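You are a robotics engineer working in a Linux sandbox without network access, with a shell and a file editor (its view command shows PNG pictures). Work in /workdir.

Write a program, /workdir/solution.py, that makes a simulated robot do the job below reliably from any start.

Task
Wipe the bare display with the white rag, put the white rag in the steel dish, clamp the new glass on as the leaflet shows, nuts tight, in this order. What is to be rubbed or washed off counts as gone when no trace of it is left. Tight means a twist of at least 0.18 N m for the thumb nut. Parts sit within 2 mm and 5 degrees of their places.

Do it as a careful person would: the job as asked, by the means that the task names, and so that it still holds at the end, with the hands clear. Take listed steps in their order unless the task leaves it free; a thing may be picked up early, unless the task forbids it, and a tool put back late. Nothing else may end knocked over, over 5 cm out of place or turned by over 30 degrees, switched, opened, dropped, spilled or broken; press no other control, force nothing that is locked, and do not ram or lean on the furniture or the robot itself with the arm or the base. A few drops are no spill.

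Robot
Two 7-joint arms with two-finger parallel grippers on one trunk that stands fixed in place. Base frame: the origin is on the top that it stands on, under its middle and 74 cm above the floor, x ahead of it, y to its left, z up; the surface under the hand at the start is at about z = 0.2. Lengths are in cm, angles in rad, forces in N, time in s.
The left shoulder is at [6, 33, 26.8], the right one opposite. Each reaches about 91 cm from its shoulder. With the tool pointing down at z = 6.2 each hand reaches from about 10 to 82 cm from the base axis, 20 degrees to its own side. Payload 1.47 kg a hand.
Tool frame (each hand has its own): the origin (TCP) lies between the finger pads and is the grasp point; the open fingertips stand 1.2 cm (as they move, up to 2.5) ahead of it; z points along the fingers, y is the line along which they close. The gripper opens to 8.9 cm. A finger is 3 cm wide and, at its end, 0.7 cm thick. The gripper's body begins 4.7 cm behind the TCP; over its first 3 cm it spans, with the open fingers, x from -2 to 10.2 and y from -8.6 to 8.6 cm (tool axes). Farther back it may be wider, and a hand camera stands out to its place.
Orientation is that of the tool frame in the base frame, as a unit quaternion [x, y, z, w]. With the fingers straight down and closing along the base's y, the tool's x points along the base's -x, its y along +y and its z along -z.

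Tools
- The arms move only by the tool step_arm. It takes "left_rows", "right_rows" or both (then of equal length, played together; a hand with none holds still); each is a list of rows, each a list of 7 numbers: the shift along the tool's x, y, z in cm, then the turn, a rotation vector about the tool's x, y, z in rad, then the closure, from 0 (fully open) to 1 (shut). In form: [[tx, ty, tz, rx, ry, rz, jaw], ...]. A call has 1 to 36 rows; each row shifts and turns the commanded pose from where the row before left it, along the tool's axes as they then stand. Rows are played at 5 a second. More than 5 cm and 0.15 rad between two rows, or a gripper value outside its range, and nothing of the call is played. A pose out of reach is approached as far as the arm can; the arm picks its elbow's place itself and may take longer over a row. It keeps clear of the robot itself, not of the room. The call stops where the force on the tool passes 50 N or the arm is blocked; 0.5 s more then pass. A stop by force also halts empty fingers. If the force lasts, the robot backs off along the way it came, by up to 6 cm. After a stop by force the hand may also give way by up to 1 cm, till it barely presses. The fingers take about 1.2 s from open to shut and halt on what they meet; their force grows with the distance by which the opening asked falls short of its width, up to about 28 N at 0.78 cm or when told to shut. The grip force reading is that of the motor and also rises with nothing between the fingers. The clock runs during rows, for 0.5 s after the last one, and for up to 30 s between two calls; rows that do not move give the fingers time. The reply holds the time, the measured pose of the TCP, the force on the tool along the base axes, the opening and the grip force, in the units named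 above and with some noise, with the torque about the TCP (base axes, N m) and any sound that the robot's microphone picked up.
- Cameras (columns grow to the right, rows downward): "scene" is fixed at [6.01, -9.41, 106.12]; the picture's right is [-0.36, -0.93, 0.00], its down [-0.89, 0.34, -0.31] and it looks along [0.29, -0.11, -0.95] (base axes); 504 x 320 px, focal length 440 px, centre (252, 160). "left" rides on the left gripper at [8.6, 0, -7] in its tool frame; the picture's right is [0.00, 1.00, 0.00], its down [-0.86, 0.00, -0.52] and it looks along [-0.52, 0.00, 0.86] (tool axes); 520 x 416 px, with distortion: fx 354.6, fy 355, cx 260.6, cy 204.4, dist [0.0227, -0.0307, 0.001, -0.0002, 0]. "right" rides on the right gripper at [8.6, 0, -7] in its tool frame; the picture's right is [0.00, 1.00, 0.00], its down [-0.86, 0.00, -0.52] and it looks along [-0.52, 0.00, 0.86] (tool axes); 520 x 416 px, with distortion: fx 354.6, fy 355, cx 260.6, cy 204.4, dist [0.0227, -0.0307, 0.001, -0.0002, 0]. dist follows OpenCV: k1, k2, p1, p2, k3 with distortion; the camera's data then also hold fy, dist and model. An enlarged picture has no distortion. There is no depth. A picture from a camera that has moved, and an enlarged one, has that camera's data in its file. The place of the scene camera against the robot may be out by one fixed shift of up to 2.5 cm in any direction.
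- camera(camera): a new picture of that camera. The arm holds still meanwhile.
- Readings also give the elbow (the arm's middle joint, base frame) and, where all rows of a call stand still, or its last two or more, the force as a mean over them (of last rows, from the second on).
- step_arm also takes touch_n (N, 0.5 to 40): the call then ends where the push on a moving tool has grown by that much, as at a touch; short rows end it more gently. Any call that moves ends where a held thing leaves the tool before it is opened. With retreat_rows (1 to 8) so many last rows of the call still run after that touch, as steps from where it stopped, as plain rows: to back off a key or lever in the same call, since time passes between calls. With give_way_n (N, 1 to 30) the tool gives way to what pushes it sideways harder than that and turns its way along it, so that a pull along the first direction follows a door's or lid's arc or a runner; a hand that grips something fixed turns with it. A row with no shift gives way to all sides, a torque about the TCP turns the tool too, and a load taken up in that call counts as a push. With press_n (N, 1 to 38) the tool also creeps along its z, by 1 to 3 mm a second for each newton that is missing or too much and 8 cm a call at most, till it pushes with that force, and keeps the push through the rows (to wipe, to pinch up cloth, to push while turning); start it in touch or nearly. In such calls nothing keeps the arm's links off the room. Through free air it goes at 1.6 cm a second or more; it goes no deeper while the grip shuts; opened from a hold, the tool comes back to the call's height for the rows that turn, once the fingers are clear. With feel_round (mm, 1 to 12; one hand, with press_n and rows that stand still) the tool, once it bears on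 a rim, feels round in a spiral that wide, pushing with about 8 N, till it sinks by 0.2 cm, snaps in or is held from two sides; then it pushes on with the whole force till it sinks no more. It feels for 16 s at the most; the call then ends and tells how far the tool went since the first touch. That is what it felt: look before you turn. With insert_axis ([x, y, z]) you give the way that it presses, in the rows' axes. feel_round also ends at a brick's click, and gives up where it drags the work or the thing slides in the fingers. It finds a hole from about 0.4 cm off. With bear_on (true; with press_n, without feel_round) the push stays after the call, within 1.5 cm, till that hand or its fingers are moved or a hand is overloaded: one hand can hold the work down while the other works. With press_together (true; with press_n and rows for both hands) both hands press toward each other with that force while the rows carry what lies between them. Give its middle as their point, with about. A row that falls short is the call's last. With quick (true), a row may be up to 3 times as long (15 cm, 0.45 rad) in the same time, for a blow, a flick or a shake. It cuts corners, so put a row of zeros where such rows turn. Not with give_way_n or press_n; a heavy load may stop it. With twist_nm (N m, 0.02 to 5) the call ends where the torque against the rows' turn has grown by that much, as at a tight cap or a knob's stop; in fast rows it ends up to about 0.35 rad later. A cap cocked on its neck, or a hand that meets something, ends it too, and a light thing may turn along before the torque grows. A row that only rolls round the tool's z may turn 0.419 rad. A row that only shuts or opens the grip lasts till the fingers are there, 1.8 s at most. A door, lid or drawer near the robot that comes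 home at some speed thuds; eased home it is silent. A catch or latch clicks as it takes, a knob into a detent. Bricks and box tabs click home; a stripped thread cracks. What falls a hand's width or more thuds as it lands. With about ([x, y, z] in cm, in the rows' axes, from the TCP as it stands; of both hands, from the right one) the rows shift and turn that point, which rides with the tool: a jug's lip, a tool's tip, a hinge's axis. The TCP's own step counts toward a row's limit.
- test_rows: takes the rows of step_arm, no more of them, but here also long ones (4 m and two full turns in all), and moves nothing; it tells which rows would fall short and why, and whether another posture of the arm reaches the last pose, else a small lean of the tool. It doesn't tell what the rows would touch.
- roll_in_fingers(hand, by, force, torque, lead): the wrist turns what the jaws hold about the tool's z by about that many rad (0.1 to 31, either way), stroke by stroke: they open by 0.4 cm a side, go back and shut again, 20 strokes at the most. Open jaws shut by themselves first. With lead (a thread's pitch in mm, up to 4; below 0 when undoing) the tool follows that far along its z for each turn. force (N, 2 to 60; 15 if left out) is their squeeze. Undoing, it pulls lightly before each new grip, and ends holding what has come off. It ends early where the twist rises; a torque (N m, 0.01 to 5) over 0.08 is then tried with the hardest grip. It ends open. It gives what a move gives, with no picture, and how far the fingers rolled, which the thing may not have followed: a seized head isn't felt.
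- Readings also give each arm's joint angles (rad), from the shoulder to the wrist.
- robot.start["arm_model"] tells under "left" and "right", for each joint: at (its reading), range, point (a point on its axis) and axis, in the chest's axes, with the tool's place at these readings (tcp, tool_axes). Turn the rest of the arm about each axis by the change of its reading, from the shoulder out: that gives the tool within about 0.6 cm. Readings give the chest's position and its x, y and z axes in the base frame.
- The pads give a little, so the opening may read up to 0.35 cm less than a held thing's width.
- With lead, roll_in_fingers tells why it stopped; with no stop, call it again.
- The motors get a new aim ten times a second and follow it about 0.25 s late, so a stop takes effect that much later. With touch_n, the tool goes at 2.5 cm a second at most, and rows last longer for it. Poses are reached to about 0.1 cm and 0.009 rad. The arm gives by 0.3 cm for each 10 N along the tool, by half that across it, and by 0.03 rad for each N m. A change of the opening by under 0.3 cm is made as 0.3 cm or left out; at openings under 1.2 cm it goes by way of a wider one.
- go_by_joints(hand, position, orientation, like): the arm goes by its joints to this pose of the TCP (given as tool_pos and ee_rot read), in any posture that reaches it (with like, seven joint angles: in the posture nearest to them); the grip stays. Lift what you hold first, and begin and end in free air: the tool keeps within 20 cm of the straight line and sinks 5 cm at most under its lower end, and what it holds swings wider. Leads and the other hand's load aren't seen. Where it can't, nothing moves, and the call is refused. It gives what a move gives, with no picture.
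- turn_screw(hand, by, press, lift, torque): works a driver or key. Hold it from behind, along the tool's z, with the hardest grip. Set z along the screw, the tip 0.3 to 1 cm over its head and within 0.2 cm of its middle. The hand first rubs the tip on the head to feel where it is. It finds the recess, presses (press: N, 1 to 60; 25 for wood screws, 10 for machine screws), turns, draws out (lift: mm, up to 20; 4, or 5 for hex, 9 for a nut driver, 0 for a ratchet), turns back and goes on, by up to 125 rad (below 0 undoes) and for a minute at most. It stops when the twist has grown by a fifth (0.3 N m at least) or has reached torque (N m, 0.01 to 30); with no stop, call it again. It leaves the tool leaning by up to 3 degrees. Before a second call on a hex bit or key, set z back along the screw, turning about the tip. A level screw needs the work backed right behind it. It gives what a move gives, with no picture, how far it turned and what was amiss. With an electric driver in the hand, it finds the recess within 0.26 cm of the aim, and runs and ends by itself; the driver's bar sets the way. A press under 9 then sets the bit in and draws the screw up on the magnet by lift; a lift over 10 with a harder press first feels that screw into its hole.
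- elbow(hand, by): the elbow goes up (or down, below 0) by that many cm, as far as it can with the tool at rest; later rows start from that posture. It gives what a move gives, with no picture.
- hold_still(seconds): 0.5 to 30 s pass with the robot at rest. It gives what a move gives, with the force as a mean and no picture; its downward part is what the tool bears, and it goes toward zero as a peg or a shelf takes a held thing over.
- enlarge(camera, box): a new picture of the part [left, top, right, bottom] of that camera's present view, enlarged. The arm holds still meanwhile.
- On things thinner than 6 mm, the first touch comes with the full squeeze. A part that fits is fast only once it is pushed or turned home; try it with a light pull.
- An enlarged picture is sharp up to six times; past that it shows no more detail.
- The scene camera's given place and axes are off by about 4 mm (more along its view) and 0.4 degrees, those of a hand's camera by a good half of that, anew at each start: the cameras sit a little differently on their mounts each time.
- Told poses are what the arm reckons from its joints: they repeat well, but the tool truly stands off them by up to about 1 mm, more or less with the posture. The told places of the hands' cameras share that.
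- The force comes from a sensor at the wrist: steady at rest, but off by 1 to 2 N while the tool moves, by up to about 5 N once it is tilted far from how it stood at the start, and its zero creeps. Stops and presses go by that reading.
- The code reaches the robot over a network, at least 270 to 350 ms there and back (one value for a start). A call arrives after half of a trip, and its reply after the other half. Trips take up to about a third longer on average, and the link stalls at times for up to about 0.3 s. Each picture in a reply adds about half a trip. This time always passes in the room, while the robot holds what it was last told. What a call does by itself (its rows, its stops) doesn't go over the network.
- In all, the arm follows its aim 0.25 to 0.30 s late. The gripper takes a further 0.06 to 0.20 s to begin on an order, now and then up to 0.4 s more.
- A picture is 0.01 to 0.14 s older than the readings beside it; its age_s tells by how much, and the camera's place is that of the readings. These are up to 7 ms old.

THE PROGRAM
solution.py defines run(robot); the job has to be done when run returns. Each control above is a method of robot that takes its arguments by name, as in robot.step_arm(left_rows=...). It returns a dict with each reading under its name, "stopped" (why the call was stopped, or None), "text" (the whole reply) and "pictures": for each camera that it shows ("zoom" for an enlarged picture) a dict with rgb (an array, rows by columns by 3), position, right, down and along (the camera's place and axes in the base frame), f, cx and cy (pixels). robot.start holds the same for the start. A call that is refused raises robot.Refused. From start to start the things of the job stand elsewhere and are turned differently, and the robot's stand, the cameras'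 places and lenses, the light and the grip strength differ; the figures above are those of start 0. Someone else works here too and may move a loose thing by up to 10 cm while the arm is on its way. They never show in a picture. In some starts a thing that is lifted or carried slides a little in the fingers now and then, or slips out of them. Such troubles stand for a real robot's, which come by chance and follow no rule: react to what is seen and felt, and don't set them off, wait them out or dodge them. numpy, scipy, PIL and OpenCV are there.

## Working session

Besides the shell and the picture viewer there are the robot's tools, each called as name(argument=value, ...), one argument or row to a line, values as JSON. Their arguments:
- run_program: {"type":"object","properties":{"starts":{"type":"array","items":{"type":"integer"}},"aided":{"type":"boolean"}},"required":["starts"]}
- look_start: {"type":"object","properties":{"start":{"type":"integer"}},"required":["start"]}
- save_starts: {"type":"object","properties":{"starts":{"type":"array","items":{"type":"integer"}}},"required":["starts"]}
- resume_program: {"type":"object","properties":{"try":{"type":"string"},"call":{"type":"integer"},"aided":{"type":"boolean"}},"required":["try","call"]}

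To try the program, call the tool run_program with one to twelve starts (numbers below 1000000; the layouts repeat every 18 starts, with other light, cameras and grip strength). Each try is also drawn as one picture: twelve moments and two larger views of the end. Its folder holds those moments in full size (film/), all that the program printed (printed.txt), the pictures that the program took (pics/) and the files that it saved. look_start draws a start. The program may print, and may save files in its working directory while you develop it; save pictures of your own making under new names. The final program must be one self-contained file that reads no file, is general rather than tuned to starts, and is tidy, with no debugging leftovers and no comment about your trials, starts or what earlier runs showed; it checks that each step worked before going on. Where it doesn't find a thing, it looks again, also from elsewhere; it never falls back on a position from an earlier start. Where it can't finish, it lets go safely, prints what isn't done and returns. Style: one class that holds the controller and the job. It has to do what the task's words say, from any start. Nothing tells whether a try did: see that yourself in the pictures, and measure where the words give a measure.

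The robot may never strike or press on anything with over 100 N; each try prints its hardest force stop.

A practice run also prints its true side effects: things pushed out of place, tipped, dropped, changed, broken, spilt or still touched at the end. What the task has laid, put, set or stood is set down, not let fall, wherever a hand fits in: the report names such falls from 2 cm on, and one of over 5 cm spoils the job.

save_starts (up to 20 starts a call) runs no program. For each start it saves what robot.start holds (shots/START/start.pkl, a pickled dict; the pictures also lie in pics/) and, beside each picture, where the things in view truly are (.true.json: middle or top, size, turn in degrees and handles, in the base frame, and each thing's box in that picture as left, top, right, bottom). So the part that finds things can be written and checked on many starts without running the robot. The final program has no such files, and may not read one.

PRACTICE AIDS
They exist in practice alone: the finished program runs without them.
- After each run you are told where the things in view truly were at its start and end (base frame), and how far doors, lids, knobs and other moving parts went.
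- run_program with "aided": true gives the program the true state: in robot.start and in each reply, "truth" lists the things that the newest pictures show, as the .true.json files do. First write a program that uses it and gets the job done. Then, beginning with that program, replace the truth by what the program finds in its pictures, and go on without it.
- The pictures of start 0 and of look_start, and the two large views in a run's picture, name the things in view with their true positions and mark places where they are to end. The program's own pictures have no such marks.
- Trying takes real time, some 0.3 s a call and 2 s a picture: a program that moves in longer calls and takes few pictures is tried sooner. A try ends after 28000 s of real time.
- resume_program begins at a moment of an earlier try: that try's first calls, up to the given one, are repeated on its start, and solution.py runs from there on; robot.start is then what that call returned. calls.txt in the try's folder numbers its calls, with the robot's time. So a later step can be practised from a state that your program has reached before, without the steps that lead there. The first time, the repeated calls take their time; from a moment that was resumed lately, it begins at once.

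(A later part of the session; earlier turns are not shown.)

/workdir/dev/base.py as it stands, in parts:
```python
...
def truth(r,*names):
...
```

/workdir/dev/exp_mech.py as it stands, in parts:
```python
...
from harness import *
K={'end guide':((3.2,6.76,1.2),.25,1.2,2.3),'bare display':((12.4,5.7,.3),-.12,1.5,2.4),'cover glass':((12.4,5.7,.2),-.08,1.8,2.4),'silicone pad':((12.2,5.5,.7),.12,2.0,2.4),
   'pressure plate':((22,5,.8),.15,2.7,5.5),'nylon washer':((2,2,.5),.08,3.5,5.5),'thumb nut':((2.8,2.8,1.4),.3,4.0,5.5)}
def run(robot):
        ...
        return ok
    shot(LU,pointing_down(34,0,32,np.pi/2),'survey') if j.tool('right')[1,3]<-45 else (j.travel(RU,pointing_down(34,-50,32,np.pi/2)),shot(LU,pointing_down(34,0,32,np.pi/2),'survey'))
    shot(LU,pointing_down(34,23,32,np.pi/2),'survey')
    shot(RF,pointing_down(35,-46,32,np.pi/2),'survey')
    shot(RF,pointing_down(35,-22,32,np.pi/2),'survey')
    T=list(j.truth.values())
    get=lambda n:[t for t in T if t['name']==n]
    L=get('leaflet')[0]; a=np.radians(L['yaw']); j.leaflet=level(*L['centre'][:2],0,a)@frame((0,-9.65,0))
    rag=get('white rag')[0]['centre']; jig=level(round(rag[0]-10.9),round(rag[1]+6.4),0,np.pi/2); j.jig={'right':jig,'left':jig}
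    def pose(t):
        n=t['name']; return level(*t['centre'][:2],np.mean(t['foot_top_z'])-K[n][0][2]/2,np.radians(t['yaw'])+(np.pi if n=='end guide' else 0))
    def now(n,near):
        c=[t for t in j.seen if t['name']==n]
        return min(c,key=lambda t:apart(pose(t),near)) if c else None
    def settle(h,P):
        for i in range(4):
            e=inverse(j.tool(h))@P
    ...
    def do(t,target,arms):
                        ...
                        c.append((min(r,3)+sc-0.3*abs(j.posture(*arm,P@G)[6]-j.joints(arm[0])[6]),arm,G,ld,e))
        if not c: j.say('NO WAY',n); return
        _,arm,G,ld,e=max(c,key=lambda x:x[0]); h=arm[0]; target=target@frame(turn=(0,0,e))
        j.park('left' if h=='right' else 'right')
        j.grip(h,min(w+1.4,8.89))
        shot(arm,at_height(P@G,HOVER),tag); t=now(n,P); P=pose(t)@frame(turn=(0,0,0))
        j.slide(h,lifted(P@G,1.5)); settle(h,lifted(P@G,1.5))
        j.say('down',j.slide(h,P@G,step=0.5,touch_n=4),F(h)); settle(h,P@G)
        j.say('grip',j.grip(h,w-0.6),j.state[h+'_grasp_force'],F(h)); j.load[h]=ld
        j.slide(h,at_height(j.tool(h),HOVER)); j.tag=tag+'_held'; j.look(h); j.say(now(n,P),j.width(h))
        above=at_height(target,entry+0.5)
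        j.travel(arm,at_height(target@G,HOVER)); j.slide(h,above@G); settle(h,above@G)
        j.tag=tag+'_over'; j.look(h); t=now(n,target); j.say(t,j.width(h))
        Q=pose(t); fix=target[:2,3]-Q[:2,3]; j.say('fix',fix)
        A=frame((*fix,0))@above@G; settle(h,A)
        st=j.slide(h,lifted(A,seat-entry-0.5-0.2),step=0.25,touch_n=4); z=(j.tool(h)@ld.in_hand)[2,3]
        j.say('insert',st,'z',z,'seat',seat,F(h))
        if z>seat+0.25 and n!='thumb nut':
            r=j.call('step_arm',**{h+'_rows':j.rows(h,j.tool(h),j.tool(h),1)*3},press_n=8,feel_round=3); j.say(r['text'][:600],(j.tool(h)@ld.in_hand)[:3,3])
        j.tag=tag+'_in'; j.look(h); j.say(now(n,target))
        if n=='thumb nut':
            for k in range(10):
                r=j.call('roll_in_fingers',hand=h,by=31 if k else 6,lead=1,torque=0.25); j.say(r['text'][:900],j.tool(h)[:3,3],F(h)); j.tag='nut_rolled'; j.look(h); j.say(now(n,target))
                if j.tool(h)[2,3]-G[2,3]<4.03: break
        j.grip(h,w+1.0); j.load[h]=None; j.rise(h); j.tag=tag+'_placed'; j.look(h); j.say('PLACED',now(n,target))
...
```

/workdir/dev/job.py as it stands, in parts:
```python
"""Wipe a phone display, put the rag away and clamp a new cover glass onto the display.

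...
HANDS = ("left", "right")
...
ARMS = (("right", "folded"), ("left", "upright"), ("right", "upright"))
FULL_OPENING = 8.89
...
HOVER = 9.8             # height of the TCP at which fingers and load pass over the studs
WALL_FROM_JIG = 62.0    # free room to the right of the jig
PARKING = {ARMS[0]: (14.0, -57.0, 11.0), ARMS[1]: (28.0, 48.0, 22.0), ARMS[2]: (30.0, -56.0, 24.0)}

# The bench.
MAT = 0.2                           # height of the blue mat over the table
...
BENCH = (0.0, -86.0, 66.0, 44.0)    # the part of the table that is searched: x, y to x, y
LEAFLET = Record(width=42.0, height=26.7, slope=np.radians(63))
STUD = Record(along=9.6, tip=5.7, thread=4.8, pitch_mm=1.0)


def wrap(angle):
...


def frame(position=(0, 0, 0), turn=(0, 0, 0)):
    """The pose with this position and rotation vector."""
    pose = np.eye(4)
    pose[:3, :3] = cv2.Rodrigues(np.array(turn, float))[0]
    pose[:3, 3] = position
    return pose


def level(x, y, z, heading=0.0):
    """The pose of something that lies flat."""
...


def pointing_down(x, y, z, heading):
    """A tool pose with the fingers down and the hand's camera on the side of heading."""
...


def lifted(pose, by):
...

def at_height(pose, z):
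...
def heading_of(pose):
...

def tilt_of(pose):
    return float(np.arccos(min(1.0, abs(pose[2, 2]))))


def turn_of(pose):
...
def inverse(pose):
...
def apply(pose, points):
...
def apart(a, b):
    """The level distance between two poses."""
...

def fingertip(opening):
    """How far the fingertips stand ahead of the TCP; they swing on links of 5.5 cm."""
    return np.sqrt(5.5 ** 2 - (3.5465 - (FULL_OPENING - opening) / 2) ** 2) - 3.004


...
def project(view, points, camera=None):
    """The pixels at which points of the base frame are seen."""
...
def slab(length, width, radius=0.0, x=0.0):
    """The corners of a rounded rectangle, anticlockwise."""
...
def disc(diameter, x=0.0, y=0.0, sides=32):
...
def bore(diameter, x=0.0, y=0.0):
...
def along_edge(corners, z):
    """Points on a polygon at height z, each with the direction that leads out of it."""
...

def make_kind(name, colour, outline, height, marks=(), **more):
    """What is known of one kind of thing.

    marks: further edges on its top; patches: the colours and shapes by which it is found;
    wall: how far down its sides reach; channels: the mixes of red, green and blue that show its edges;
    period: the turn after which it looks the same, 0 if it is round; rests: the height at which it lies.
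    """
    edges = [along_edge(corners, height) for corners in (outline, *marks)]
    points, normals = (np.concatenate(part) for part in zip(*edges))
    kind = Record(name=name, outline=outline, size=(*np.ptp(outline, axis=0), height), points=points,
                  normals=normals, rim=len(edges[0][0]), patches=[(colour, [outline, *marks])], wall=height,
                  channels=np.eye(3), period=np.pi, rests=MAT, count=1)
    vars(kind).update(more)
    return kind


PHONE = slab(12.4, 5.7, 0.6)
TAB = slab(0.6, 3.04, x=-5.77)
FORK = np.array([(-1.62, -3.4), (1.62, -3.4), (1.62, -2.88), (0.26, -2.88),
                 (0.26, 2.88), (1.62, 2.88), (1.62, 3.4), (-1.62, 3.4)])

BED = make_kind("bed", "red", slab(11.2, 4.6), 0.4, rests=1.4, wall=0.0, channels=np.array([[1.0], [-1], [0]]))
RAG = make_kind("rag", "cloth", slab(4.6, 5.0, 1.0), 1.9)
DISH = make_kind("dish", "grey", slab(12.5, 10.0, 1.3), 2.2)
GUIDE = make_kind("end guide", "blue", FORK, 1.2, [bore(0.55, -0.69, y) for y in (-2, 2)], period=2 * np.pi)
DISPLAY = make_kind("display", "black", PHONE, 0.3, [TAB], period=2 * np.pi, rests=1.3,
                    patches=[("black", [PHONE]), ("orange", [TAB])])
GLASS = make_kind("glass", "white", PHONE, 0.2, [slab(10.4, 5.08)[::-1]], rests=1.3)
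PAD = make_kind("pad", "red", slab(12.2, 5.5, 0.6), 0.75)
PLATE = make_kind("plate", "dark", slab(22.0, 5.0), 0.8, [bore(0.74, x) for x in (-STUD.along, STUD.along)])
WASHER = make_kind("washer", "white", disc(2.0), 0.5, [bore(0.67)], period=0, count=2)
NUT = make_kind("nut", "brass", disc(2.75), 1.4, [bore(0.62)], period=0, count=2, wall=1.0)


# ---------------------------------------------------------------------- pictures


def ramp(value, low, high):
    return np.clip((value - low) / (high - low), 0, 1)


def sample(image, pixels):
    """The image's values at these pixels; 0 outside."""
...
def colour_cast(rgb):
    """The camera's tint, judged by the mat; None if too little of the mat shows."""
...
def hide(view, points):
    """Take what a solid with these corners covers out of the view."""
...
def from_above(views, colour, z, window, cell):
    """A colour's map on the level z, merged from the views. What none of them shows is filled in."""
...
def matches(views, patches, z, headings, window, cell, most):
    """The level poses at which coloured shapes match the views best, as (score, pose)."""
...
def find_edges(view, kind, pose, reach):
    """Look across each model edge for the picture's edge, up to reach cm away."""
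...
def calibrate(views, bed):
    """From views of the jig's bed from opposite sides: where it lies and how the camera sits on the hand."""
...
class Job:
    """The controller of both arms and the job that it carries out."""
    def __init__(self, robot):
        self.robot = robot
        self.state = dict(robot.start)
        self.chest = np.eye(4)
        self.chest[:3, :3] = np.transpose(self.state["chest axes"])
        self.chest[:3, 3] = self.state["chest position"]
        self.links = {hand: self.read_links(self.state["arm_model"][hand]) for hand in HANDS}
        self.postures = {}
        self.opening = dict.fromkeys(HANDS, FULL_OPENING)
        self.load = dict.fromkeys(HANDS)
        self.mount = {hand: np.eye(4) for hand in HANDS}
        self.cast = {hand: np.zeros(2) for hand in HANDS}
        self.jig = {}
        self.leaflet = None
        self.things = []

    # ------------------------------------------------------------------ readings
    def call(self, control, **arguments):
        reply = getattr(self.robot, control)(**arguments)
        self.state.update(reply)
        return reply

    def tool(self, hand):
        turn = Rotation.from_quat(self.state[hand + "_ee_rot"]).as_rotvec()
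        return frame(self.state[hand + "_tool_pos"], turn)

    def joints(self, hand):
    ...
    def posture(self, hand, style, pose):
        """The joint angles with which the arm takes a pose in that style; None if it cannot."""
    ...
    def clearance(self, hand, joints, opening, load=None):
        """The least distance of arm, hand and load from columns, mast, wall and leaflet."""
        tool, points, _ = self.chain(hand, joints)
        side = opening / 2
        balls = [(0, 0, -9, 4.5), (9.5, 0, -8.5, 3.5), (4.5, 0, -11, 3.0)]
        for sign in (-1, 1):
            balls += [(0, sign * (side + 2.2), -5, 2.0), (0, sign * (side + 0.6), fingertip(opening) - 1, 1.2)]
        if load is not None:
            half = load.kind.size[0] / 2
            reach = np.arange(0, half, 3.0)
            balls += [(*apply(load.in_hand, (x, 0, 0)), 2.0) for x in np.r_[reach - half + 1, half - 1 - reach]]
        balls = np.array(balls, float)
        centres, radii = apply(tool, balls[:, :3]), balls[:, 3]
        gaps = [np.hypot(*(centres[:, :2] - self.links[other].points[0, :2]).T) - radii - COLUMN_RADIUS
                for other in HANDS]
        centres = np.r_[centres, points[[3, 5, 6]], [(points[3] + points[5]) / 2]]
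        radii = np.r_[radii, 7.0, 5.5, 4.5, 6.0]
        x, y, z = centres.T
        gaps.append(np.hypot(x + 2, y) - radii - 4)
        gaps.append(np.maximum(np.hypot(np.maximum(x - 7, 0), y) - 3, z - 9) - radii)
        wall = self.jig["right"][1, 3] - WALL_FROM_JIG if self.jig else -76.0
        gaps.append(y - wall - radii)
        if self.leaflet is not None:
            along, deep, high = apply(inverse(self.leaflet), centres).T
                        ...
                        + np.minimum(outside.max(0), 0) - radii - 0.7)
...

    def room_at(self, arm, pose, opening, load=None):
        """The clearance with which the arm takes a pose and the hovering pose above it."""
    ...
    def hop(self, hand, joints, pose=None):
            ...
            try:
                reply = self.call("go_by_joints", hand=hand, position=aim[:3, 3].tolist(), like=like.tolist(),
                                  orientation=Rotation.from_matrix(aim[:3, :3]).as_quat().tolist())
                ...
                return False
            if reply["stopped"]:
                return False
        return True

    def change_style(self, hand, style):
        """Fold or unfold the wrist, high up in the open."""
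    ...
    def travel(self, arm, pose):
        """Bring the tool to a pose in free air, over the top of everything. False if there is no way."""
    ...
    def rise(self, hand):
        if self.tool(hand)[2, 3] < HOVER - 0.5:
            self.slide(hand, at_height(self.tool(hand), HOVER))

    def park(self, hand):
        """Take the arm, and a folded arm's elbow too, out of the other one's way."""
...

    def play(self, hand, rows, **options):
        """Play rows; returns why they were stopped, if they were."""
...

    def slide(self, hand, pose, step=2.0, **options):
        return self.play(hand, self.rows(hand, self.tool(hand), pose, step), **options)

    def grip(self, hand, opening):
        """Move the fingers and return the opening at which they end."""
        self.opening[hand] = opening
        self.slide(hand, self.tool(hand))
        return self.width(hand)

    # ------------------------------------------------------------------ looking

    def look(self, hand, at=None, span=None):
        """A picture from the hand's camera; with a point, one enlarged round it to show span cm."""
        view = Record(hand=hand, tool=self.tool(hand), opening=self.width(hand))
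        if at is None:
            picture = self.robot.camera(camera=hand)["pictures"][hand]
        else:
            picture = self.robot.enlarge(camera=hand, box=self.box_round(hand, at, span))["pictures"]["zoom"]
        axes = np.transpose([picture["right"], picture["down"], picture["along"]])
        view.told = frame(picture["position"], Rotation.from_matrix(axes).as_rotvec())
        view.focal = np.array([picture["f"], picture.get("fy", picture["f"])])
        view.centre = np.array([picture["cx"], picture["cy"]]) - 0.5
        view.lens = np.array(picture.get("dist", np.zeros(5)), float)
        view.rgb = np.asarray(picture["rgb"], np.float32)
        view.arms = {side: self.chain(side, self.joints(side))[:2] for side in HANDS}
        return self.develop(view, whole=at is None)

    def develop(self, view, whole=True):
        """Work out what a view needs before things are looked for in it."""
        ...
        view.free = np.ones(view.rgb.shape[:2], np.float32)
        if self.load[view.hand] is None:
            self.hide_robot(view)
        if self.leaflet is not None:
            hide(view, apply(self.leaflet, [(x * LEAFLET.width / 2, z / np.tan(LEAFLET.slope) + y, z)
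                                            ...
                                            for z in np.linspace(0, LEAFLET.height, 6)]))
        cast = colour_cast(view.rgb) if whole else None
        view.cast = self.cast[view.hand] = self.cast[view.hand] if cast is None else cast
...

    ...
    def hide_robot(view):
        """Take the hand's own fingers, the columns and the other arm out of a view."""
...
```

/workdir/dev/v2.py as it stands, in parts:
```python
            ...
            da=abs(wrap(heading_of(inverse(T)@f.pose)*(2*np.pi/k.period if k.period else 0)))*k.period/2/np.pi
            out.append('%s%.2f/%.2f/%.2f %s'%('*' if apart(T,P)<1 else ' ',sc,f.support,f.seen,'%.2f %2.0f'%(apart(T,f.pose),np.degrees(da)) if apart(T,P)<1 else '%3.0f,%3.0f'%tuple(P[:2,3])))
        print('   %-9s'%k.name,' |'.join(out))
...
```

```bash
cd /workdir && cp -r src /tmp/src_backup1 && python3 - <<'E'
import re
p='src/a_head.py'; s=open(p).read()
s=s.replace('''PARKING = {ARMS[0]: (14.0, -57.0, 11.0), ARMS[1]: (28.0, 48.0, 22.0), ARMS[2]: (30.0, -56.0, 24.0)}
''','''PARKING = {ARMS[0]: (14.0, -57.0, 11.0), ARMS[1]: (28.0, 48.0, 22.0), ARMS[2]: (28.0, -56.0, 30.0)}
''')
s=s.replace('''LEAFLET = Record(width=42.0, height=26.7, slope=np.radians(63))
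STUD = Record(along=9.6, tip=5.7, thread=4.8, pitch_mm=1.0)
''','''LOOKOUTS = ((34.0, 0.0, 32.0), (34.0, 23.0, 32.0), (35.0, -46.0, 32.0), (35.0, -22.0, 32.0))
MORE_LOOKOUTS = ((30.0, -62.0, 26.0), (44.0, -58.0, 28.0), (22.0, -8.0, 24.0), (42.0, 8.0, 28.0))
LEAFLET = Record(width=42.0, height=26.7, slope=np.radians(63))

# The jig.
JIG_TOP = 1.4
GUIDE_ALONG = 6.515
STUD = Record(along=9.6, tip=5.7, pitch_mm=1.0)
TIGHT_NUT = Record(seat=4.2, torque=0.27)
''')
open(p,'w').write(s)

p='src/b_parts.py'; s=open(p).read()
i=s.index('def make_kind')
s=s[:i]+'''def make_kind(name, colour, outline, height, marks=(), **more):
    """What is known of one kind of thing.

    To see it: marks, further edges on its top; patches, the colours and shapes by which it is found;
    wall, how far down its sides reach; channels, the mixes of red, green and blue that show its edges;
    period, the turn after which it looks the same (0 if it is round); rests, the height at which it lies;
    sure, the merit from which a sighting counts.
    To handle it: held, its width between the fingers; bite, how far over its underside the fingertips
    stay; offsets, how far off its middle it may be taken, the best first; entry, the height at which
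    it meets the jig; seat, the height at which it comes to rest there.
    """
    edges = [along_edge(corners, height) for corners in (outline, *marks)]
    points, normals = (np.concatenate(part) for part in zip(*edges))
    size = (*np.ptp(outline, axis=0), height)
    kind = Record(name=name, outline=outline, size=size, points=points, normals=normals, rim=len(edges[0][0]),
                  patches=[(colour, [outline, *marks])], wall=height, channels=np.eye(3), period=np.pi,
                  rests=MAT, sure=1.4, held=size[1], offsets=(0.0, 1.5, -1.5))
    vars(kind).update(more)
    return kind


PHONE = slab(12.4, 5.7, 0.6)
TAB = slab(0.6, 3.04, x=-5.77)
FORK = np.array([(-1.62, -3.4), (1.62, -3.4), (1.62, -2.88), (0.26, -2.88),
                 (0.26, 2.88), (1.62, 2.88), (1.62, 3.4), (-1.62, 3.4)])

BED = make_kind("jig", "red", slab(11.2, 4.6), 0.4, rests=JIG_TOP, wall=0.0, channels=np.array([[1.0], [-1], [0]]))
RAG = make_kind("rag", "cloth", disc(4.9), 1.9, period=0, sure=0.75, held=0.95, bite=0.6, offsets=(0.0,))
DISH = make_kind("dish", "grey", slab(12.5, 10.0, 1.3), 2.2, sure=1.1)
GUIDE = make_kind("end guide", "blue", FORK, 1.2, [bore(0.55, -0.69, y) for y in (-2, 2)], period=2 * np.pi,
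                  sure=1.2, bite=0.3, offsets=(0.0,), entry=2.6, seat=JIG_TOP)
DISPLAY = make_kind("display", "black", PHONE, 0.3, [TAB], patches=[("black", [PHONE]), ("orange", [TAB])],
                    period=2 * np.pi, rests=1.3, sure=1.05, bite=-0.12, entry=2.6, seat=1.8)
GLASS = make_kind("glass", "white", PHONE, 0.2, [slab(10.4, 5.08)[::-1]], rests=1.3, bite=-0.08, entry=2.6, seat=2.1)
PAD = make_kind("pad", "red", slab(12.2, 5.5, 0.6), 0.75, bite=0.15, entry=2.6, seat=2.3)
PLATE = make_kind("pressure plate", "dark", slab(22.0, 5.0), 0.8, [bore(0.74, x) for x in (-STUD.along, STUD.along)],
                  bite=0.15, offsets=(2.4, 4.0, 5.5, 7.0), entry=STUD.tip, seat=2.9)
WASHER = make_kind("washer", "white", disc(2.0), 0.5, [bore(0.67)], period=0, sure=1.35, bite=0.08,
                   offsets=(0.0, 0.7, -0.7), entry=STUD.tip, seat=3.7)
NUT = make_kind("nut", "brass", disc(2.75), 1.4, [bore(0.62)], period=0, wall=1.0, sure=1.1, bite=0.3,
                offsets=(0.0, 0.7, -0.7), entry=STUD.tip, seat=4.8)
'''
open(p,'w').write(s)

p='src/b_geom.py'; s=open(p).read()
s=s.replace('''def tilt_of(pose):''','''def flat(pose):
    return level(*pose[:3, 3], heading_of(pose))


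def tilt_of(pose):''')
open(p,'w').write(s)

p='src/c_motion.py'; s=open(p).read()
s=s.replace('''        self.opening = dict.fromkeys(HANDS, FULL_OPENING)
''','''        self.aim = {hand: self.tool(hand) for hand in HANDS}
        self.opening = dict.fromkeys(HANDS, FULL_OPENING)
''')
s=s.replace('''        self.leaflet = None
        self.things = []
''','''        self.leaflet = self.mat = self.rest = None
        self.things = []
''')
s=s.replace('''        reply = getattr(self.robot, control)(**arguments)
        self.state.update(reply)
        return reply
''','''        """Use a control, keep its readings and raise the alarm if a hand has lost its load."""
        reply = getattr(self.robot, control)(**arguments)
        self.state.update(reply)
        for hand, thing in self.load.items():
            if thing is not None and self.width(hand) < self.opening[hand] + 0.2:
                thing.pose = at_height(flat(self.tool(hand) @ thing.in_hand), MAT)
                self.load[hand], self.aim[hand] = None, self.tool(hand)
                raise RuntimeError(f"the {thing.kind.name} slipped out of the fingers")
        return reply
''')
s=s.replace('''            if reply["stopped"]:
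                return False
        return True

    def change_style''','''            self.aim[hand] = self.tool(hand) if reply["stopped"] else aim
            if reply["stopped"]:
                return False
        return True

    def change_style''')
s=s.replace('''            self.slide(hand, at_height(self.tool(hand), HOVER))
''','''            self.slide(hand, at_height(self.aim[hand], HOVER))

    def go(self, arm, pose):
        """Send the other arm out of the way and this one to a pose in free air."""
        self.park("left" if arm[0] == "right" else "right")
        if not self.travel(arm, pose):
            raise RuntimeError(f"the {arm[0]} arm could not get to its place")
''')
i=s.index('    def play(')
s=s[:i]+'''    def slide(self, hand, pose, step=2.0, **options):
        """Move the tool straight to a pose; returns why it stopped on the way, if it did.

        The rows start from the commanded pose, which is steadier than the measured one.
        """
        start, stopped = self.aim[hand], None
        rows = self.rows(hand, start, pose, step)
        while rows and not stopped:
            stopped = self.call("step_arm", **{hand + "_rows": rows[:36]}, **options)["stopped"]
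            rows = rows[36:]
        way, got = pose[:3, 3] - start[:3, 3], self.tool(hand)[:3, 3]
        if stopped:
            pose = frame(way * (way @ (got - pose[:3, 3])) / max(way @ way, 1e-9)) @ pose
        self.aim[hand] = pose if np.linalg.norm(got - pose[:3, 3]) < 0.4 else self.tool(hand)
        return stopped

    def lower(self, hand, z, step=0.2, force=4.0):
        """Sink to a height, or till the tool touches something; returns whether it did."""
        return bool(self.slide(hand, at_height(self.aim[hand], z), step, touch_n=force))

    def grip(self, hand, opening):
        """Move the fingers and return the opening at which they end."""
        self.opening[hand] = opening
        self.slide(hand, self.aim[hand])
        return self.width(hand)
'''
open(p,'w').write(s)

p='src/d_vision.py'; s=open(p).read()
s=s.replace('''    def look(self, hand, at=None, span=None):
        """A picture from the hand's camera; with a point, one enlarged round it to show span cm."""
        view = Record(hand=hand, tool=self.tool(hand), opening=self.width(hand))
        if at is None:
            picture = self.robot.camera(camera=hand)["pictures"][hand]
        else:
            picture = self.robot.enlarge(camera=hand, box=self.box_round(hand, at, span))["pictures"]["zoom"]
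''','''    def look(self, hand):
        """A picture from the hand's camera."""
        view = Record(hand=hand, tool=self.tool(hand), opening=self.width(hand))
        picture = self.robot.camera(camera=hand)["pictures"][hand]
''')
s=s.replace("return self.develop(view, whole=at is None)","return self.develop(view)").replace("def develop(self, view, whole=True):","def develop(self, view):")
s=s.replace("cast = colour_cast(view.rgb) if whole else None","cast = colour_cast(view.rgb)")
s=s.replace('''        if self.load[view.hand] is None:
            self.hide_robot(view)
''','''        load = self.load[view.hand]
        if load is None or load.kind is RAG:
            self.hide_robot(view)
        if load is not None and load.kind is RAG:
            hide(view, apply(view.tool, [(x, y, z) for x in (-3, 3) for y in (-1.3, 1.3) for z in (-3, 3.6)]))
''')
s+='''
    def look_from(self, x, y, z, heading):
        """A picture from above a place, with whichever arm gets there; None if none does."""
        for turn in (0.0, 0.8, -0.8, 1.6, -1.6):
            pose = pointing_down(x, y, z, heading + turn)
            for arm in sorted(ARMS, key=lambda arm: (arm[0] == "left") != (y > -10)):
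                load = self.load[arm[0]]
                if load is not None and arm[1] != self.style(arm[0]):
                    continue
                if self.room_at(arm, pose, self.width(arm[0]), load) > 0.5:
                    self.park("left" if arm[0] == "right" else "right")
                    if self.travel(arm, pose):
                        return self.look(arm[0])
        return None

    # ------------------------------------------------------------------ finding things

    def survey(self):
        """Look over the bench and note where the leaflet, the mat and the things of the job are."""
        views = [view for view in (self.look_from(*place, np.pi / 2) for place in LOOKOUTS) if view]
        if not views:
            raise RuntimeError("the bench could not be looked over")
        foot = [("grey", [slab(LEAFLET.width, 2.0) + (0, 1)])]
        score, pose = matches(views, foot, MAT, np.radians(np.arange(-125, -54, 2.0)), (36, -70, 66, 20), 0.25, 1)[0]
        self.leaflet = at_height(pose, 0.0) if score > 0.3 else None
        views = [self.develop(view) for view in views]
        blue = cv2.erode((from_above(views, "mat", MAT, BENCH, 0.5) > 0.8).astype(np.uint8), np.ones((5, 5)))
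        self.mat = cv2.convexHull((np.argwhere(blue)[:, ::-1] * 0.5 + BENCH[:2]).astype(np.float32))
        self.things = [Record(kind=kind, pose=None, bumps=[]) for kind in
                       (BED, DISH, RAG, DISPLAY, GLASS, GUIDE, PAD, PLATE, WASHER, WASHER, NUT, NUT)]
        for thing in self.things:
            self.spot(thing, views)
        for thing in self.things:
            if thing.pose is None:
                self.search(thing)
        display, glass = (self.all_of(kind)[0].pose for kind in (DISPLAY, GLASS))
        self.rest = level(*(display[:3, 3] + glass[:3, 3]) / 2, heading_of(display) + np.pi / 2)

    def all_of(self, kind):
        return [thing for thing in self.things if thing.kind is kind]

    def spot(self, thing, views, reach=None, any_turn=True, heights=()):
        """Look for a thing in the views, everywhere or within reach of its last place; note where it is."""
        kind = thing.kind
        alike = [other.pose for other in self.things if other is not thing and other.pose is not None
                 and other.kind.patches[0][0] == kind.patches[0][0]]
        starts = [None] if reach is None else [at_height(thing.pose, z) for z in heights or [thing.pose[2, 3]]]
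        found = [seen for near in starts for seen in sightings(views, kind, near, reach, 1 + len(alike), any_turn)
                 if seen.seen > 0.4 and all(apart(seen.pose, pose) > 1.5 for pose in alike)]
        best = max(found, key=lambda seen: seen.score + seen.support, default=None)
        if best is None or best.score + best.support < kind.sure:
            return False
        thing.pose = best.pose
        return True

    def heights_for(self, thing):
        """The levels on which a thing may have come to lie."""
        heights = {MAT, thing.kind.rests}
        if self.jig and apart(thing.pose, self.jig["right"]) < 16:
            heights |= {JIG_TOP, max(other.pose[2, 3] + other.kind.size[2] for other in self.things
                                     if apart(other.pose, self.jig["right"]) < 1 and other is not thing)}
        return sorted(heights)

    def search(self, thing):
        """Look for a thing from above its last place, then from all over the bench."""
        places = list(LOOKOUTS + MORE_LOOKOUTS)
        if thing.pose is not None:
            x, y = thing.pose[:2, 3]
            places = [(x, y, 22.0)] + sorted(places, key=lambda place: np.hypot(place[0] - x, place[1] - y))
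        for place in places:
            for heading in (-np.pi / 2, np.pi / 2):
                view = self.look_from(*place, heading)
                if view is None:
                    continue
                if thing.pose is not None and self.spot(thing, [view], 14.0, heights=self.heights_for(thing)):
                    return
                if self.spot(thing, [view]):
                    return
        raise RuntimeError(f"the {thing.kind.name} was not found")

    def still_there(self, thing, hand):
        """Look at a thing from where the hand is. False if it has moved: its new place is then noted."""
        view, before = self.look(hand), thing.pose
        if self.spot(thing, [view], 1.0, any_turn=False):
            turn = wrap(heading_of(thing.pose) - heading_of(before)) if thing.kind.period else 0.0
            return apart(thing.pose, before) < 1.0 and abs(turn) < 0.2
        if not self.spot(thing, [view], 12.0, heights=self.heights_for(thing)):
            self.search(thing)
        return False

    def measure_jig(self, arm):
        """Look at the jig's bed from both ends: this gives its place and how the camera sits on the hand."""
        hand, bed = arm[0], self.all_of(BED)[0]
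        views = []
        for turn in (0.0, np.pi):
            for back, z in ((0.0, HOVER), (3.0, 18.0)):
                pose = at_height(flat(bed.pose), z) @ pointing_down(0, 0, 0, turn) @ frame((back, 0, 0))
                if self.room_at(arm, pose, self.width(hand)) > 0:
                    self.go(arm, pose)
                    views.append(self.look(hand))
        if len(views) < 3:
            raise RuntimeError(f"the {hand} arm cannot look at the jig")
        pose, mount, agreement = calibrate(views, at_height(flat(bed.pose), BED.rests))
        if agreement < 0.6:
            self.search(bed)
            raise RuntimeError("the jig could not be measured")
        mark = [sum(sample(view.colours["orange"], project(view, apply(pose, side * JIG_MARK))).sum()
                    for view in views) for side in (1, -1)]
        bed.pose = pose @ level(0, 0, 0, 0.0 if mark[0] > mark[1] else np.pi)
        self.jig[hand], self.mount[hand] = at_height(bed.pose, 0.0), mount
'''
open(p,'w').write(s)
p='src/a_head.py'; s=open(p).read()
s=s.replace('''GUIDE_ALONG =''','''JIG_MARK = np.array([(x, y, 0.0) for x in (4.2, 4.6, 5.0) for y in (3.8, 4.1, 4.4)])  # its orange triangle
GUIDE_ALONG =''')
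open(p,'w').write(s)
p='src/c_motion.py'; s=open(p).read()
s=s.replace('wall = self.jig["right"][1, 3] - WALL_FROM_JIG if self.jig else -76.0','wall = self.jig["right"][1, 3] - WALL_FROM_JIG if self.jig else -76.0')
open(p,'w').write(s)
E
cat > src/e_plan.py <<'E'

    # ------------------------------------------------------------------ planning grasps

    def obstacles(self, but):
        """Outline and top of everything that is known to lie on the bench, except one thing."""
        jig = self.jig["right"]
        solids = [(thing.pose, thing.kind.outline, thing.pose[2, 3] + thing.kind.size[2])
                  for thing in self.things if thing is not but]
        solids += [(jig, slab(23.0, 11.0), JIG_TOP), (jig @ level(GUIDE_ALONG, 0, 0, np.pi), FORK, GUIDE.entry),
                   (self.rest, slab(20.0, 7.8), 1.0)]
        solids += [(jig, disc(0.8, x, sides=8), STUD.tip) for x in (-STUD.along, STUD.along)]
        return [(apply(flat(pose), np.c_[outline, np.zeros(len(outline))])[:, :2], top)
                for pose, outline, top in solids]

    @staticmethod
    def finger_room(obstacles, pose, opening, held):
        """The least gap between the obstacles and fingers that close at this pose; they thicken upward."""
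        room, tip = 2.0, pose[2, 3] - fingertip(held)
        for outline, top in obstacles:
            if top > tip - 0.05:
                across = np.linspace(max(held / 2, opening / 2 - 0.7) + 0.2, opening / 2 + 0.7 + 0.3 * (top - tip), 3)
                fingers = [(x, side * y, 0) for x in np.linspace(-1.5, 1.5, 5) for y in across for side in (-1, 1)]
                room = min(room, distance_to(outline, apply(pose, fingers)[:, :2]).min())
        return room

    @staticmethod
    def lying(thing):
        """A thing's level pose on what bears it."""
        usual = abs(thing.pose[2, 3] - thing.kind.rests) < 0.45
        return at_height(flat(thing.pose), thing.kind.rests if usual else max(thing.pose[2, 3], MAT))

    def best_goal(self, arm, load, goals):
        """Of the goals, the one at which the arm has the most room with its load, and that room."""
        rooms = [min(self.room_at(arm, goal @ inverse(load.in_hand), load.kind.held + 1.0, load), 4.0)
                 for goal in goals]
        best = int(np.argmax([room - 0.3 * (rank // 2) for rank, room in enumerate(rooms)]))
        return best, rooms[best]

    def plan(self, thing, goals):
        """The best way to take a thing up so that it can be put at one of the goals; None if there is none."""
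        kind, base, obstacles = thing.kind, self.lying(thing), self.obstacles(thing)
        plays = (1.9, 1.2) if kind is RAG else (1.4, 0.7)
        plans = []
        for arm in ARMS:
            hand, style = arm
            effort = 0.3 * (apart(self.tool(hand), level(*PARKING[hand, self.style(hand)])) < 2)
            effort += 1.0 * (style != self.style(hand))
            for rank, offset in enumerate(kind.offsets):
                square = pointing_down(offset, 0, kind.bite + fingertip(kind.held), 0.0)
                at_goal = {}
                for turn in (0.0, np.pi) if kind.period else np.arange(24) * np.pi / 12:
                    grasp = level(0, 0, 0, turn) @ square
                    load = Record(kind=kind, in_hand=inverse(grasp if kind.period else square))
                    key = turn if kind.period else 0.0
                    if key not in at_goal:
                        at_goal[key] = self.best_goal(arm, load, goals)[1]
                    if at_goal[key] <= 0:
                        continue
                    pose = base @ grasp
                    bumps = sum(np.abs(pose - bump)[:2, [0, 3]].max() < 0.5 for bump in thing.bumps)
                    for narrow, play in enumerate(plays):
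                        opening = min(kind.size[1] + play, FULL_OPENING)
                        room = min(self.room_at(arm, pose, opening), at_goal[key], 2.0)
                        if room <= 0:
                            continue
                        gap = min(self.finger_room(obstacles, pose, opening, kind.held), 0.8)
                        roll = abs(self.posture(*arm, pose)[6] - self.joints(hand)[6])
                        merit = room / 2 + 4 * gap - effort - 0.1 * roll - 0.8 * min(rank, 1) - 0.5 * abs(offset)
                        plans.append(Record(arm=arm, grasp=grasp, in_hand=load.in_hand, pose=pose, opening=opening,
                                            merit=merit - 1.0 * narrow - 4.0 * bumps))
        return max(plans, key=lambda plan: plan.merit, default=None)

    def free_spots(self, thing, near):
        """Level poses on the bare mat with room for a thing and the fingers, the nearest first."""
        x, y = np.meshgrid(np.arange(BENCH[0], BENCH[2], 2.0), np.arange(BENCH[1], BENCH[3], 2.0))
        places = np.c_[x.ravel(), y.ravel()]
        places = places[np.argsort(np.linalg.norm(places - near[:2, 3], axis=1))]
        length, width = thing.kind.size[:2]
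        headings = np.arange(4) * np.pi / 4 if thing.kind.period else np.zeros(1)
        spine = np.linspace(-1, 1, 7)[:, None] * max(length - width, 0) / 2
        ways = np.c_[np.cos(headings), np.sin(headings)]
        points = places[:, None, None] + spine * ways[:, None]
        room = -distance_to(self.mat, points)
        for outline, _ in self.obstacles(thing):
            room = np.minimum(room, distance_to(outline, points))
        fits = (room.min(2) > width / 2 + 1.2) & (room[..., 3] > width / 2 + 2.4)
        return [level(*places[place], MAT, headings[turn]) for place, turn in np.argwhere(fits)]
E
cat > src/f_handle.py <<'E'

    # ------------------------------------------------------------------ handling

    def fetch(self, thing, goals):
        """Get a thing into a hand that can take it to one of the goals; returns that arm."""
        for _ in range(8):
            arm = next(((hand, self.style(hand)) for hand in HANDS if self.load[hand] is thing), None)
            if arm is not None:
                if self.best_goal(arm, thing, goals)[1] > 0:
                    return arm
                self.put_aside(arm, goals)
            plan = self.plan(thing, goals) or self.plan_relay(thing, goals)
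            self.park("left" if plan.arm[0] == "right" else "right")
            self.rise(plan.arm[0])
            self.grip(plan.arm[0], plan.opening)
            self.go(plan.arm, at_height(plan.pose, HOVER))
            if self.still_there(thing, plan.arm[0]):
                self.take(thing, plan)
        raise RuntimeError(f"the {thing.kind.name} could not be taken up")

    def handy_spots(self, thing, goals):
        """Free spots from which the thing could be taken to one of the goals."""
        for spot in self.free_spots(thing, self.jig["right"] @ level(0, -6, 0))[:150]:
            before, thing.pose = thing.pose, spot
            handy = self.plan(thing, goals) is not None
            thing.pose = before
            if handy:
                yield spot

    def plan_relay(self, thing, goals):
        """A way to take a thing to where another arm, or another grasp, can go on with it."""
        for spot in self.handy_spots(thing, goals):
            plan = self.plan(thing, self.turned(thing.kind, spot))
            if plan is not None:
                return plan
        raise RuntimeError(f"the {thing.kind.name} is out of reach")

    @staticmethod
    def turned(kind, pose):
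        """The pose and its turned forms that take the same room."""
        turns = (0, 4) if kind.period else (0, 4, 2, 6, 1, 3, 5, 7)
        return [pose @ level(0, 0, 0, turn * np.pi / 4) for turn in turns]

    def take(self, thing, plan):
        """Grip a thing that lies under the hand and lift it."""
        hand, kind = plan.arm[0], thing.kind
        base = self.lying(thing)
        pose = base @ level(0, 0, 0, 0 if kind.period else heading_of(plan.pose) - heading_of(base @ plan.grasp))
        pose = pose @ plan.grasp
        swing = fingertip(kind.held) - fingertip(plan.opening)
        thin = kind.size[2] < 0.6 and base[2, 3] < 0.6
        self.slide(hand, at_height(pose, HOVER - 0.5))
        touched = (self.lower(hand, pose[2, 3] + kind.size[2] + 0.8, step=0.5)
                   or self.lower(hand, pose[2, 3] - (swing + 0.6 if thin else 0.0)))
        if touched:
            pose = lifted(self.aim[hand], swing + 0.1)
            if pose[2, 3] > plan.pose[2, 3] + 0.3:
                thing.bumps.append(plan.pose)
                raise RuntimeError(f"the fingers met something at the {kind.name}")
            self.slide(hand, pose)
        elif thin:
            self.slide(hand, pose)
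        width = self.grip(hand, 0.0 if kind is RAG else kind.held - 0.6)
        if not -0.4 < width - kind.held < (1.5 if kind is RAG else 0.3):
            self.grip(hand, plan.opening)
            raise RuntimeError(f"the fingers did not close on the {kind.name}")
        thing.in_hand, self.load[hand] = plan.in_hand, thing
        self.rise(hand)
        if kind is not RAG:
            self.check_hold(hand)

    def check_hold(self, hand):
        """See how the load sits in the fingers; returns its pose. One that hangs askew is a mishap."""
        thing, view = self.load[hand], self.look(hand)
        seen = held_pose(view, thing.kind, view.tool @ thing.in_hand)
        if seen.support < 0.45:
            raise RuntimeError(f"the {thing.kind.name} does not sit well in the fingers")
        upright = view.tool @ inverse(flat(view.tool) @ frame(turn=(np.pi, 0, 0)))
        lean = tilt_of(inverse(view.tool) @ seen.pose)
        if lean < min(0.04, 0.25 / thing.kind.size[0]):
            seen.pose = frame(seen.pose[:3, 3], turn_of(upright @ flat(seen.pose)))
        thing.in_hand = inverse(view.tool) @ seen.pose
        if lean > 0.1:
            raise RuntimeError(f"the {thing.kind.name} hangs askew in the fingers")
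        return seen.pose

    def release(self, hand, opening=None):
        """Open the fingers, note where the load stays, and draw the hand up."""
        thing, self.load[hand] = self.load[hand], None
        thing.pose = flat(self.tool(hand) @ thing.in_hand)
        self.grip(hand, min(opening or thing.kind.size[1] + 1.0, FULL_OPENING))
        self.rise(hand)

    def set_down(self, hand):
        """Lower the load till it is borne, and let go."""
        thing = self.load[hand]
        ground = self.aim[hand][2, 3] - (self.aim[hand] @ thing.in_hand)[2, 3]
        if not self.lower(hand, ground + 3.0, step=0.4):
            self.lower(hand, min(ground, fingertip(self.width(hand))) - 0.4)
        self.release(hand)
        thing.pose = at_height(thing.pose, max(MAT, thing.pose[2, 3] - (0.0 if thing.pose[2, 3] > 1.0 else 1.0)))

    def put_aside(self, arm, goals=None):
        """Set the load down on a free spot, if goals are given on one from which it can be taken there."""
        hand, thing = arm[0], self.load[arm[0]]
        upright = Record(kind=thing.kind, in_hand=frame(turn=(np.pi, 0, 0)) @ flat(frame(turn=(np.pi, 0, 0)) @ thing.in_hand))
        for spot in self.handy_spots(thing, goals) if goals else self.free_spots(thing, self.tool(hand))[:150]:
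            spots = self.turned(thing.kind, spot)
            best, room = self.best_goal(arm, upright, spots)
            if room > 0.5 and self.travel(arm, at_height(spots[best] @ inverse(upright.in_hand), HOVER)):
                break
        self.set_down(hand)

    def insert(self, arm, goal):
        """Lower the load into its place on the jig, feeling for the way in if it bears on a rim."""
        hand, thing = arm[0], self.load[arm[0]]
        kind = thing.kind

        def seated():
            return (self.tool(hand) @ thing.in_hand)[2, 3] < kind.seat + np.clip((kind.entry - kind.seat) / 2, 0.25, 0.4)

        self.go(arm, at_height(goal @ inverse(thing.in_hand), HOVER))
        above = at_height(goal, kind.entry + 0.5)
        for _ in range(3):
            self.slide(hand, above @ inverse(thing.in_hand), step=0.5, touch_n=5)
            for _ in range(3):
                pose = self.check_hold(hand)
                self.slide(hand, above @ inverse(pose) @ self.aim[hand], step=0.5, touch_n=5)
                if np.linalg.norm(pose[:3, 3] - above[:3, 3]) < 0.5:
                    break
            self.lower(hand, self.aim[hand][2, 3] - (above[2, 3] - kind.seat) - 0.5)
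            if not seated():
                still = self.rows(hand, self.aim[hand], self.aim[hand], 1.0) * 3
                self.call("step_arm", **{hand + "_rows": still}, press_n=8, feel_round=3)
                self.aim[hand] = self.tool(hand)
            if seated():
                return
            self.slide(hand, lifted(self.aim[hand], above[2, 3] - (self.tool(hand) @ thing.in_hand)[2, 3]))
        raise RuntimeError(f"the {kind.name} does not go into its place")

    def sits_at(self, thing, hand, goal):
        """Whether a picture from where the hand is shows the thing in its place."""
        kind = thing.kind
        seen = fit([self.look(hand)], kind, goal, (0.3, 0.3, 0.2, 0.03, 0.03, 0.03))
        off = inverse(goal) @ seen.pose
        if seen.support < 0.5:
            return False
        thing.pose = seen.pose
        return np.hypot(*off[:2, 3]) < 0.25 and abs(off[2, 3]) < 0.35 and tilt_of(off) * kind.size[0] < 0.45
E
cat > src/g_job.py <<'E'

    # ------------------------------------------------------------------ the job

    def look_at_face(self, arm, display, aside):
        """With the rag in the hand, go to where the camera sees the display's whole face."""
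        poses = [at_height(self.lying(display), 19.0) @ pointing_down(0, 0, 0, turn) @ frame((-1.2, aside, 0))
                 for turn in (0.0, np.pi)]
        self.go(arm, max(poses, key=lambda pose: min(self.room_at(arm, pose, 1.0), 3.0)
                         - 0.2 * abs(wrap(heading_of(pose) - heading_of(self.aim[arm[0]])))))

    def wipe_display(self):
        rag, display = self.all_of(RAG)[0], self.all_of(DISPLAY)[0]
        for _ in range(4):
            face = lifted(self.lying(display), DISPLAY.size[2])
            arm = self.fetch(rag, self.turned(DISPLAY, face))
            hand = arm[0]
            self.look_at_face(arm, display, 3.0)
            if self.still_there(display, hand):
                break
        else:
            raise RuntimeError("the display does not keep still")
        for _ in range(2):
            self.rub(arm, lifted(self.lying(display), DISPLAY.size[2]))
            self.look_at_face(arm, display, -3.0)
            self.still_there(display, hand)

    def rub(self, arm, face):
        """One round of zigzag strokes over the face, from its middle to either end."""
        hand, rag = arm[0], self.load[arm[0]]
        faces = self.turned(DISPLAY, face)
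        bare = face[2, 3] + fingertip(self.width(hand))
        self.go(arm, at_height(faces[self.best_goal(arm, rag, faces)[0]] @ inverse(rag.in_hand), HOVER))
        if not self.lower(hand, bare + 0.3, step=0.3, force=2.5):
            raise RuntimeError("too little of the rag stands out of the fingers")
        stops = [(0.0, 0.0)]
        for end in (1, -1):
            stops += [(end * along, across) for along in (1.6, 3.2, 3.2) for across in (1.4, -1.4)] + [(0.0, 0.0)]
        rows = [row for a, b in zip(stops, stops[1:]) for row in self.rows(hand, level(*a, 0), level(*b, 0), 0.8)]
        for first in range(0, len(rows), 24):
            stopped = self.call("step_arm", **{hand + "_rows": rows[first:first + 24]}, press_n=4)["stopped"]
            self.aim[hand] = self.tool(hand)
            if stopped or self.tool(hand)[2, 3] < bare - 0.1:
                raise RuntimeError("the rag did not glide over the display")
        self.rise(hand)

    def stow_rag(self):
        rag, dish = self.all_of(RAG)[0], self.all_of(DISH)[0]
        for _ in range(4):
            floors = self.turned(DISH, self.lying(dish) @ level(0, 0, 0.4, np.pi / 2))
            arm = self.fetch(rag, floors)
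            hand, best = arm[0], self.best_goal(arm, rag, floors)[0]
            self.go(arm, at_height(floors[best] @ inverse(rag.in_hand), 18.0) @ frame((-1.5, 0, 0)))
            if self.still_there(dish, hand):
                break
        else:
            raise RuntimeError("the dish does not keep still")
        heading = heading_of(self.aim[hand])
        self.go(arm, pointing_down(*dish.pose[:2, 3], HOVER, heading))
        self.lower(hand, floors[0][2, 3] + fingertip(self.width(hand)) + 0.3, step=0.3, force=2.5)
        self.release(hand)
        self.look(hand)

    def place_on_jig(self, thing, along, turns):
        """Put a part into its place. A nut stays in the fingers; returns the arm."""
        def goals(hand):
            return [self.jig[hand] @ level(along, 0, thing.kind.seat, turn) for turn in turns]

        arm = self.fetch(thing, goals("right"))
        goal = goals(arm[0])[self.best_goal(arm, thing, goals(arm[0]))[0]]
        self.insert(arm, goal)
        self.release(arm[0])
        if not self.sits_at(thing, arm[0], goal):
            raise RuntimeError(f"the {thing.kind.name} does not sit in its place")
        thing.pose = goal

    def turn_nut(self, nut, along, turns=None):
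        """Run a nut down its stud by so many turns or, without a number, till it is tight."""
        options = [(self.room_at(arm, pose, 4.0), arm, pose) for arm in ARMS for turn in np.arange(8) * np.pi / 4
                   for pose in [self.jig[arm[0]] @ pointing_down(along, 0, HOVER, turn)]]
        _, arm, pose = max(options, key=lambda option: min(option[0], 6.0) - 0.5 * ARMS.index(option[1]))
        hand = arm[0]
        self.park("left" if hand == "right" else "right")
        self.rise(hand)
        self.grip(hand, NUT.held + 1.2)
        self.go(arm, pose)
        if self.lower(hand, nut.pose[2, 3] + NUT.bite + fingertip(NUT.held), step=0.3):
            raise RuntimeError("the fingers met something at the nut")
        left, tight = 2 * np.pi * (turns or 9), False
        while left > 0.5 and not tight:
            reply = self.call("roll_in_fingers", hand=hand, by=min(left, 31.0), lead=STUD.pitch_mm,
                              torque=TIGHT_NUT.torque)
            self.aim[hand], self.opening[hand] = self.tool(hand), self.width(hand)
            tight = "torque" in (reply["stopped"] or "")
            if reply["stopped"] and not tight:
                raise RuntimeError(f"the nut could not be turned: {reply['stopped']}")
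            left -= max(abs(reply["fingers rolled"]), 1.0)
            nut.pose = at_height(nut.pose, max(TIGHT_NUT.seat, nut.pose[2, 3] - abs(reply["fingers rolled"]) / 20 / np.pi))
        self.rise(hand)
        self.look(hand)
        if turns is None and not tight:
            raise RuntimeError("the nut does not come tight")

    def recover(self):
        """After a mishap: set down what the hands hold and draw them up."""
        for hand in HANDS:
            self.rise(hand)
            if self.load[hand] is not None:
                self.put_aside((hand, self.style(hand)))

    def persist(self, step, *arguments):
        """Do a step, starting it afresh after a mishap. Returns whether it got done."""
        for attempt in range(6):
            try:
                if attempt:
                    self.recover()
                step(*arguments)
                return True
            except (RuntimeError, self.robot.Refused) as mishap:
                print(f"Mishap: {mishap}.")
        return False

    def steps(self):
        """The job, as (what is to be done, method, arguments)."""
        yield "finding the things", self.survey
        for arm in ARMS[:2]:
            yield "measuring the jig", self.measure_jig, arm
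        yield "wiping the display", self.wipe_display
        yield "putting the rag into the dish", self.stow_rag
        either_way, any_way = (0.0, np.pi), np.pi / 4 * np.array([0, 4, 2, 6, 1, 3, 5, 7])
        for kind, along, turns in ((GUIDE, -GUIDE_ALONG, [0.0]), (DISPLAY, 0, [np.pi]), (GLASS, 0, either_way),
                                   (PAD, 0, either_way), (PLATE, 0, either_way)):
            yield f"placing the {kind.name}", self.place_on_jig, self.all_of(kind)[0], along, turns
        studs = (-STUD.along, STUD.along)
        for kind in (WASHER, NUT):
            pair = sorted(self.all_of(kind), key=lambda thing: (inverse(self.jig["right"]) @ thing.pose)[0, 3])
            for thing, along in zip(pair, studs):
                yield f"placing a {kind.name}", self.place_on_jig, thing, along, any_way
        yield "running the first nut down", self.turn_nut, pair[0], studs[0], 5
        for side in (1, 0, 1):
            yield "tightening the nuts", self.turn_nut, pair[side], studs[side]

    def run(self):
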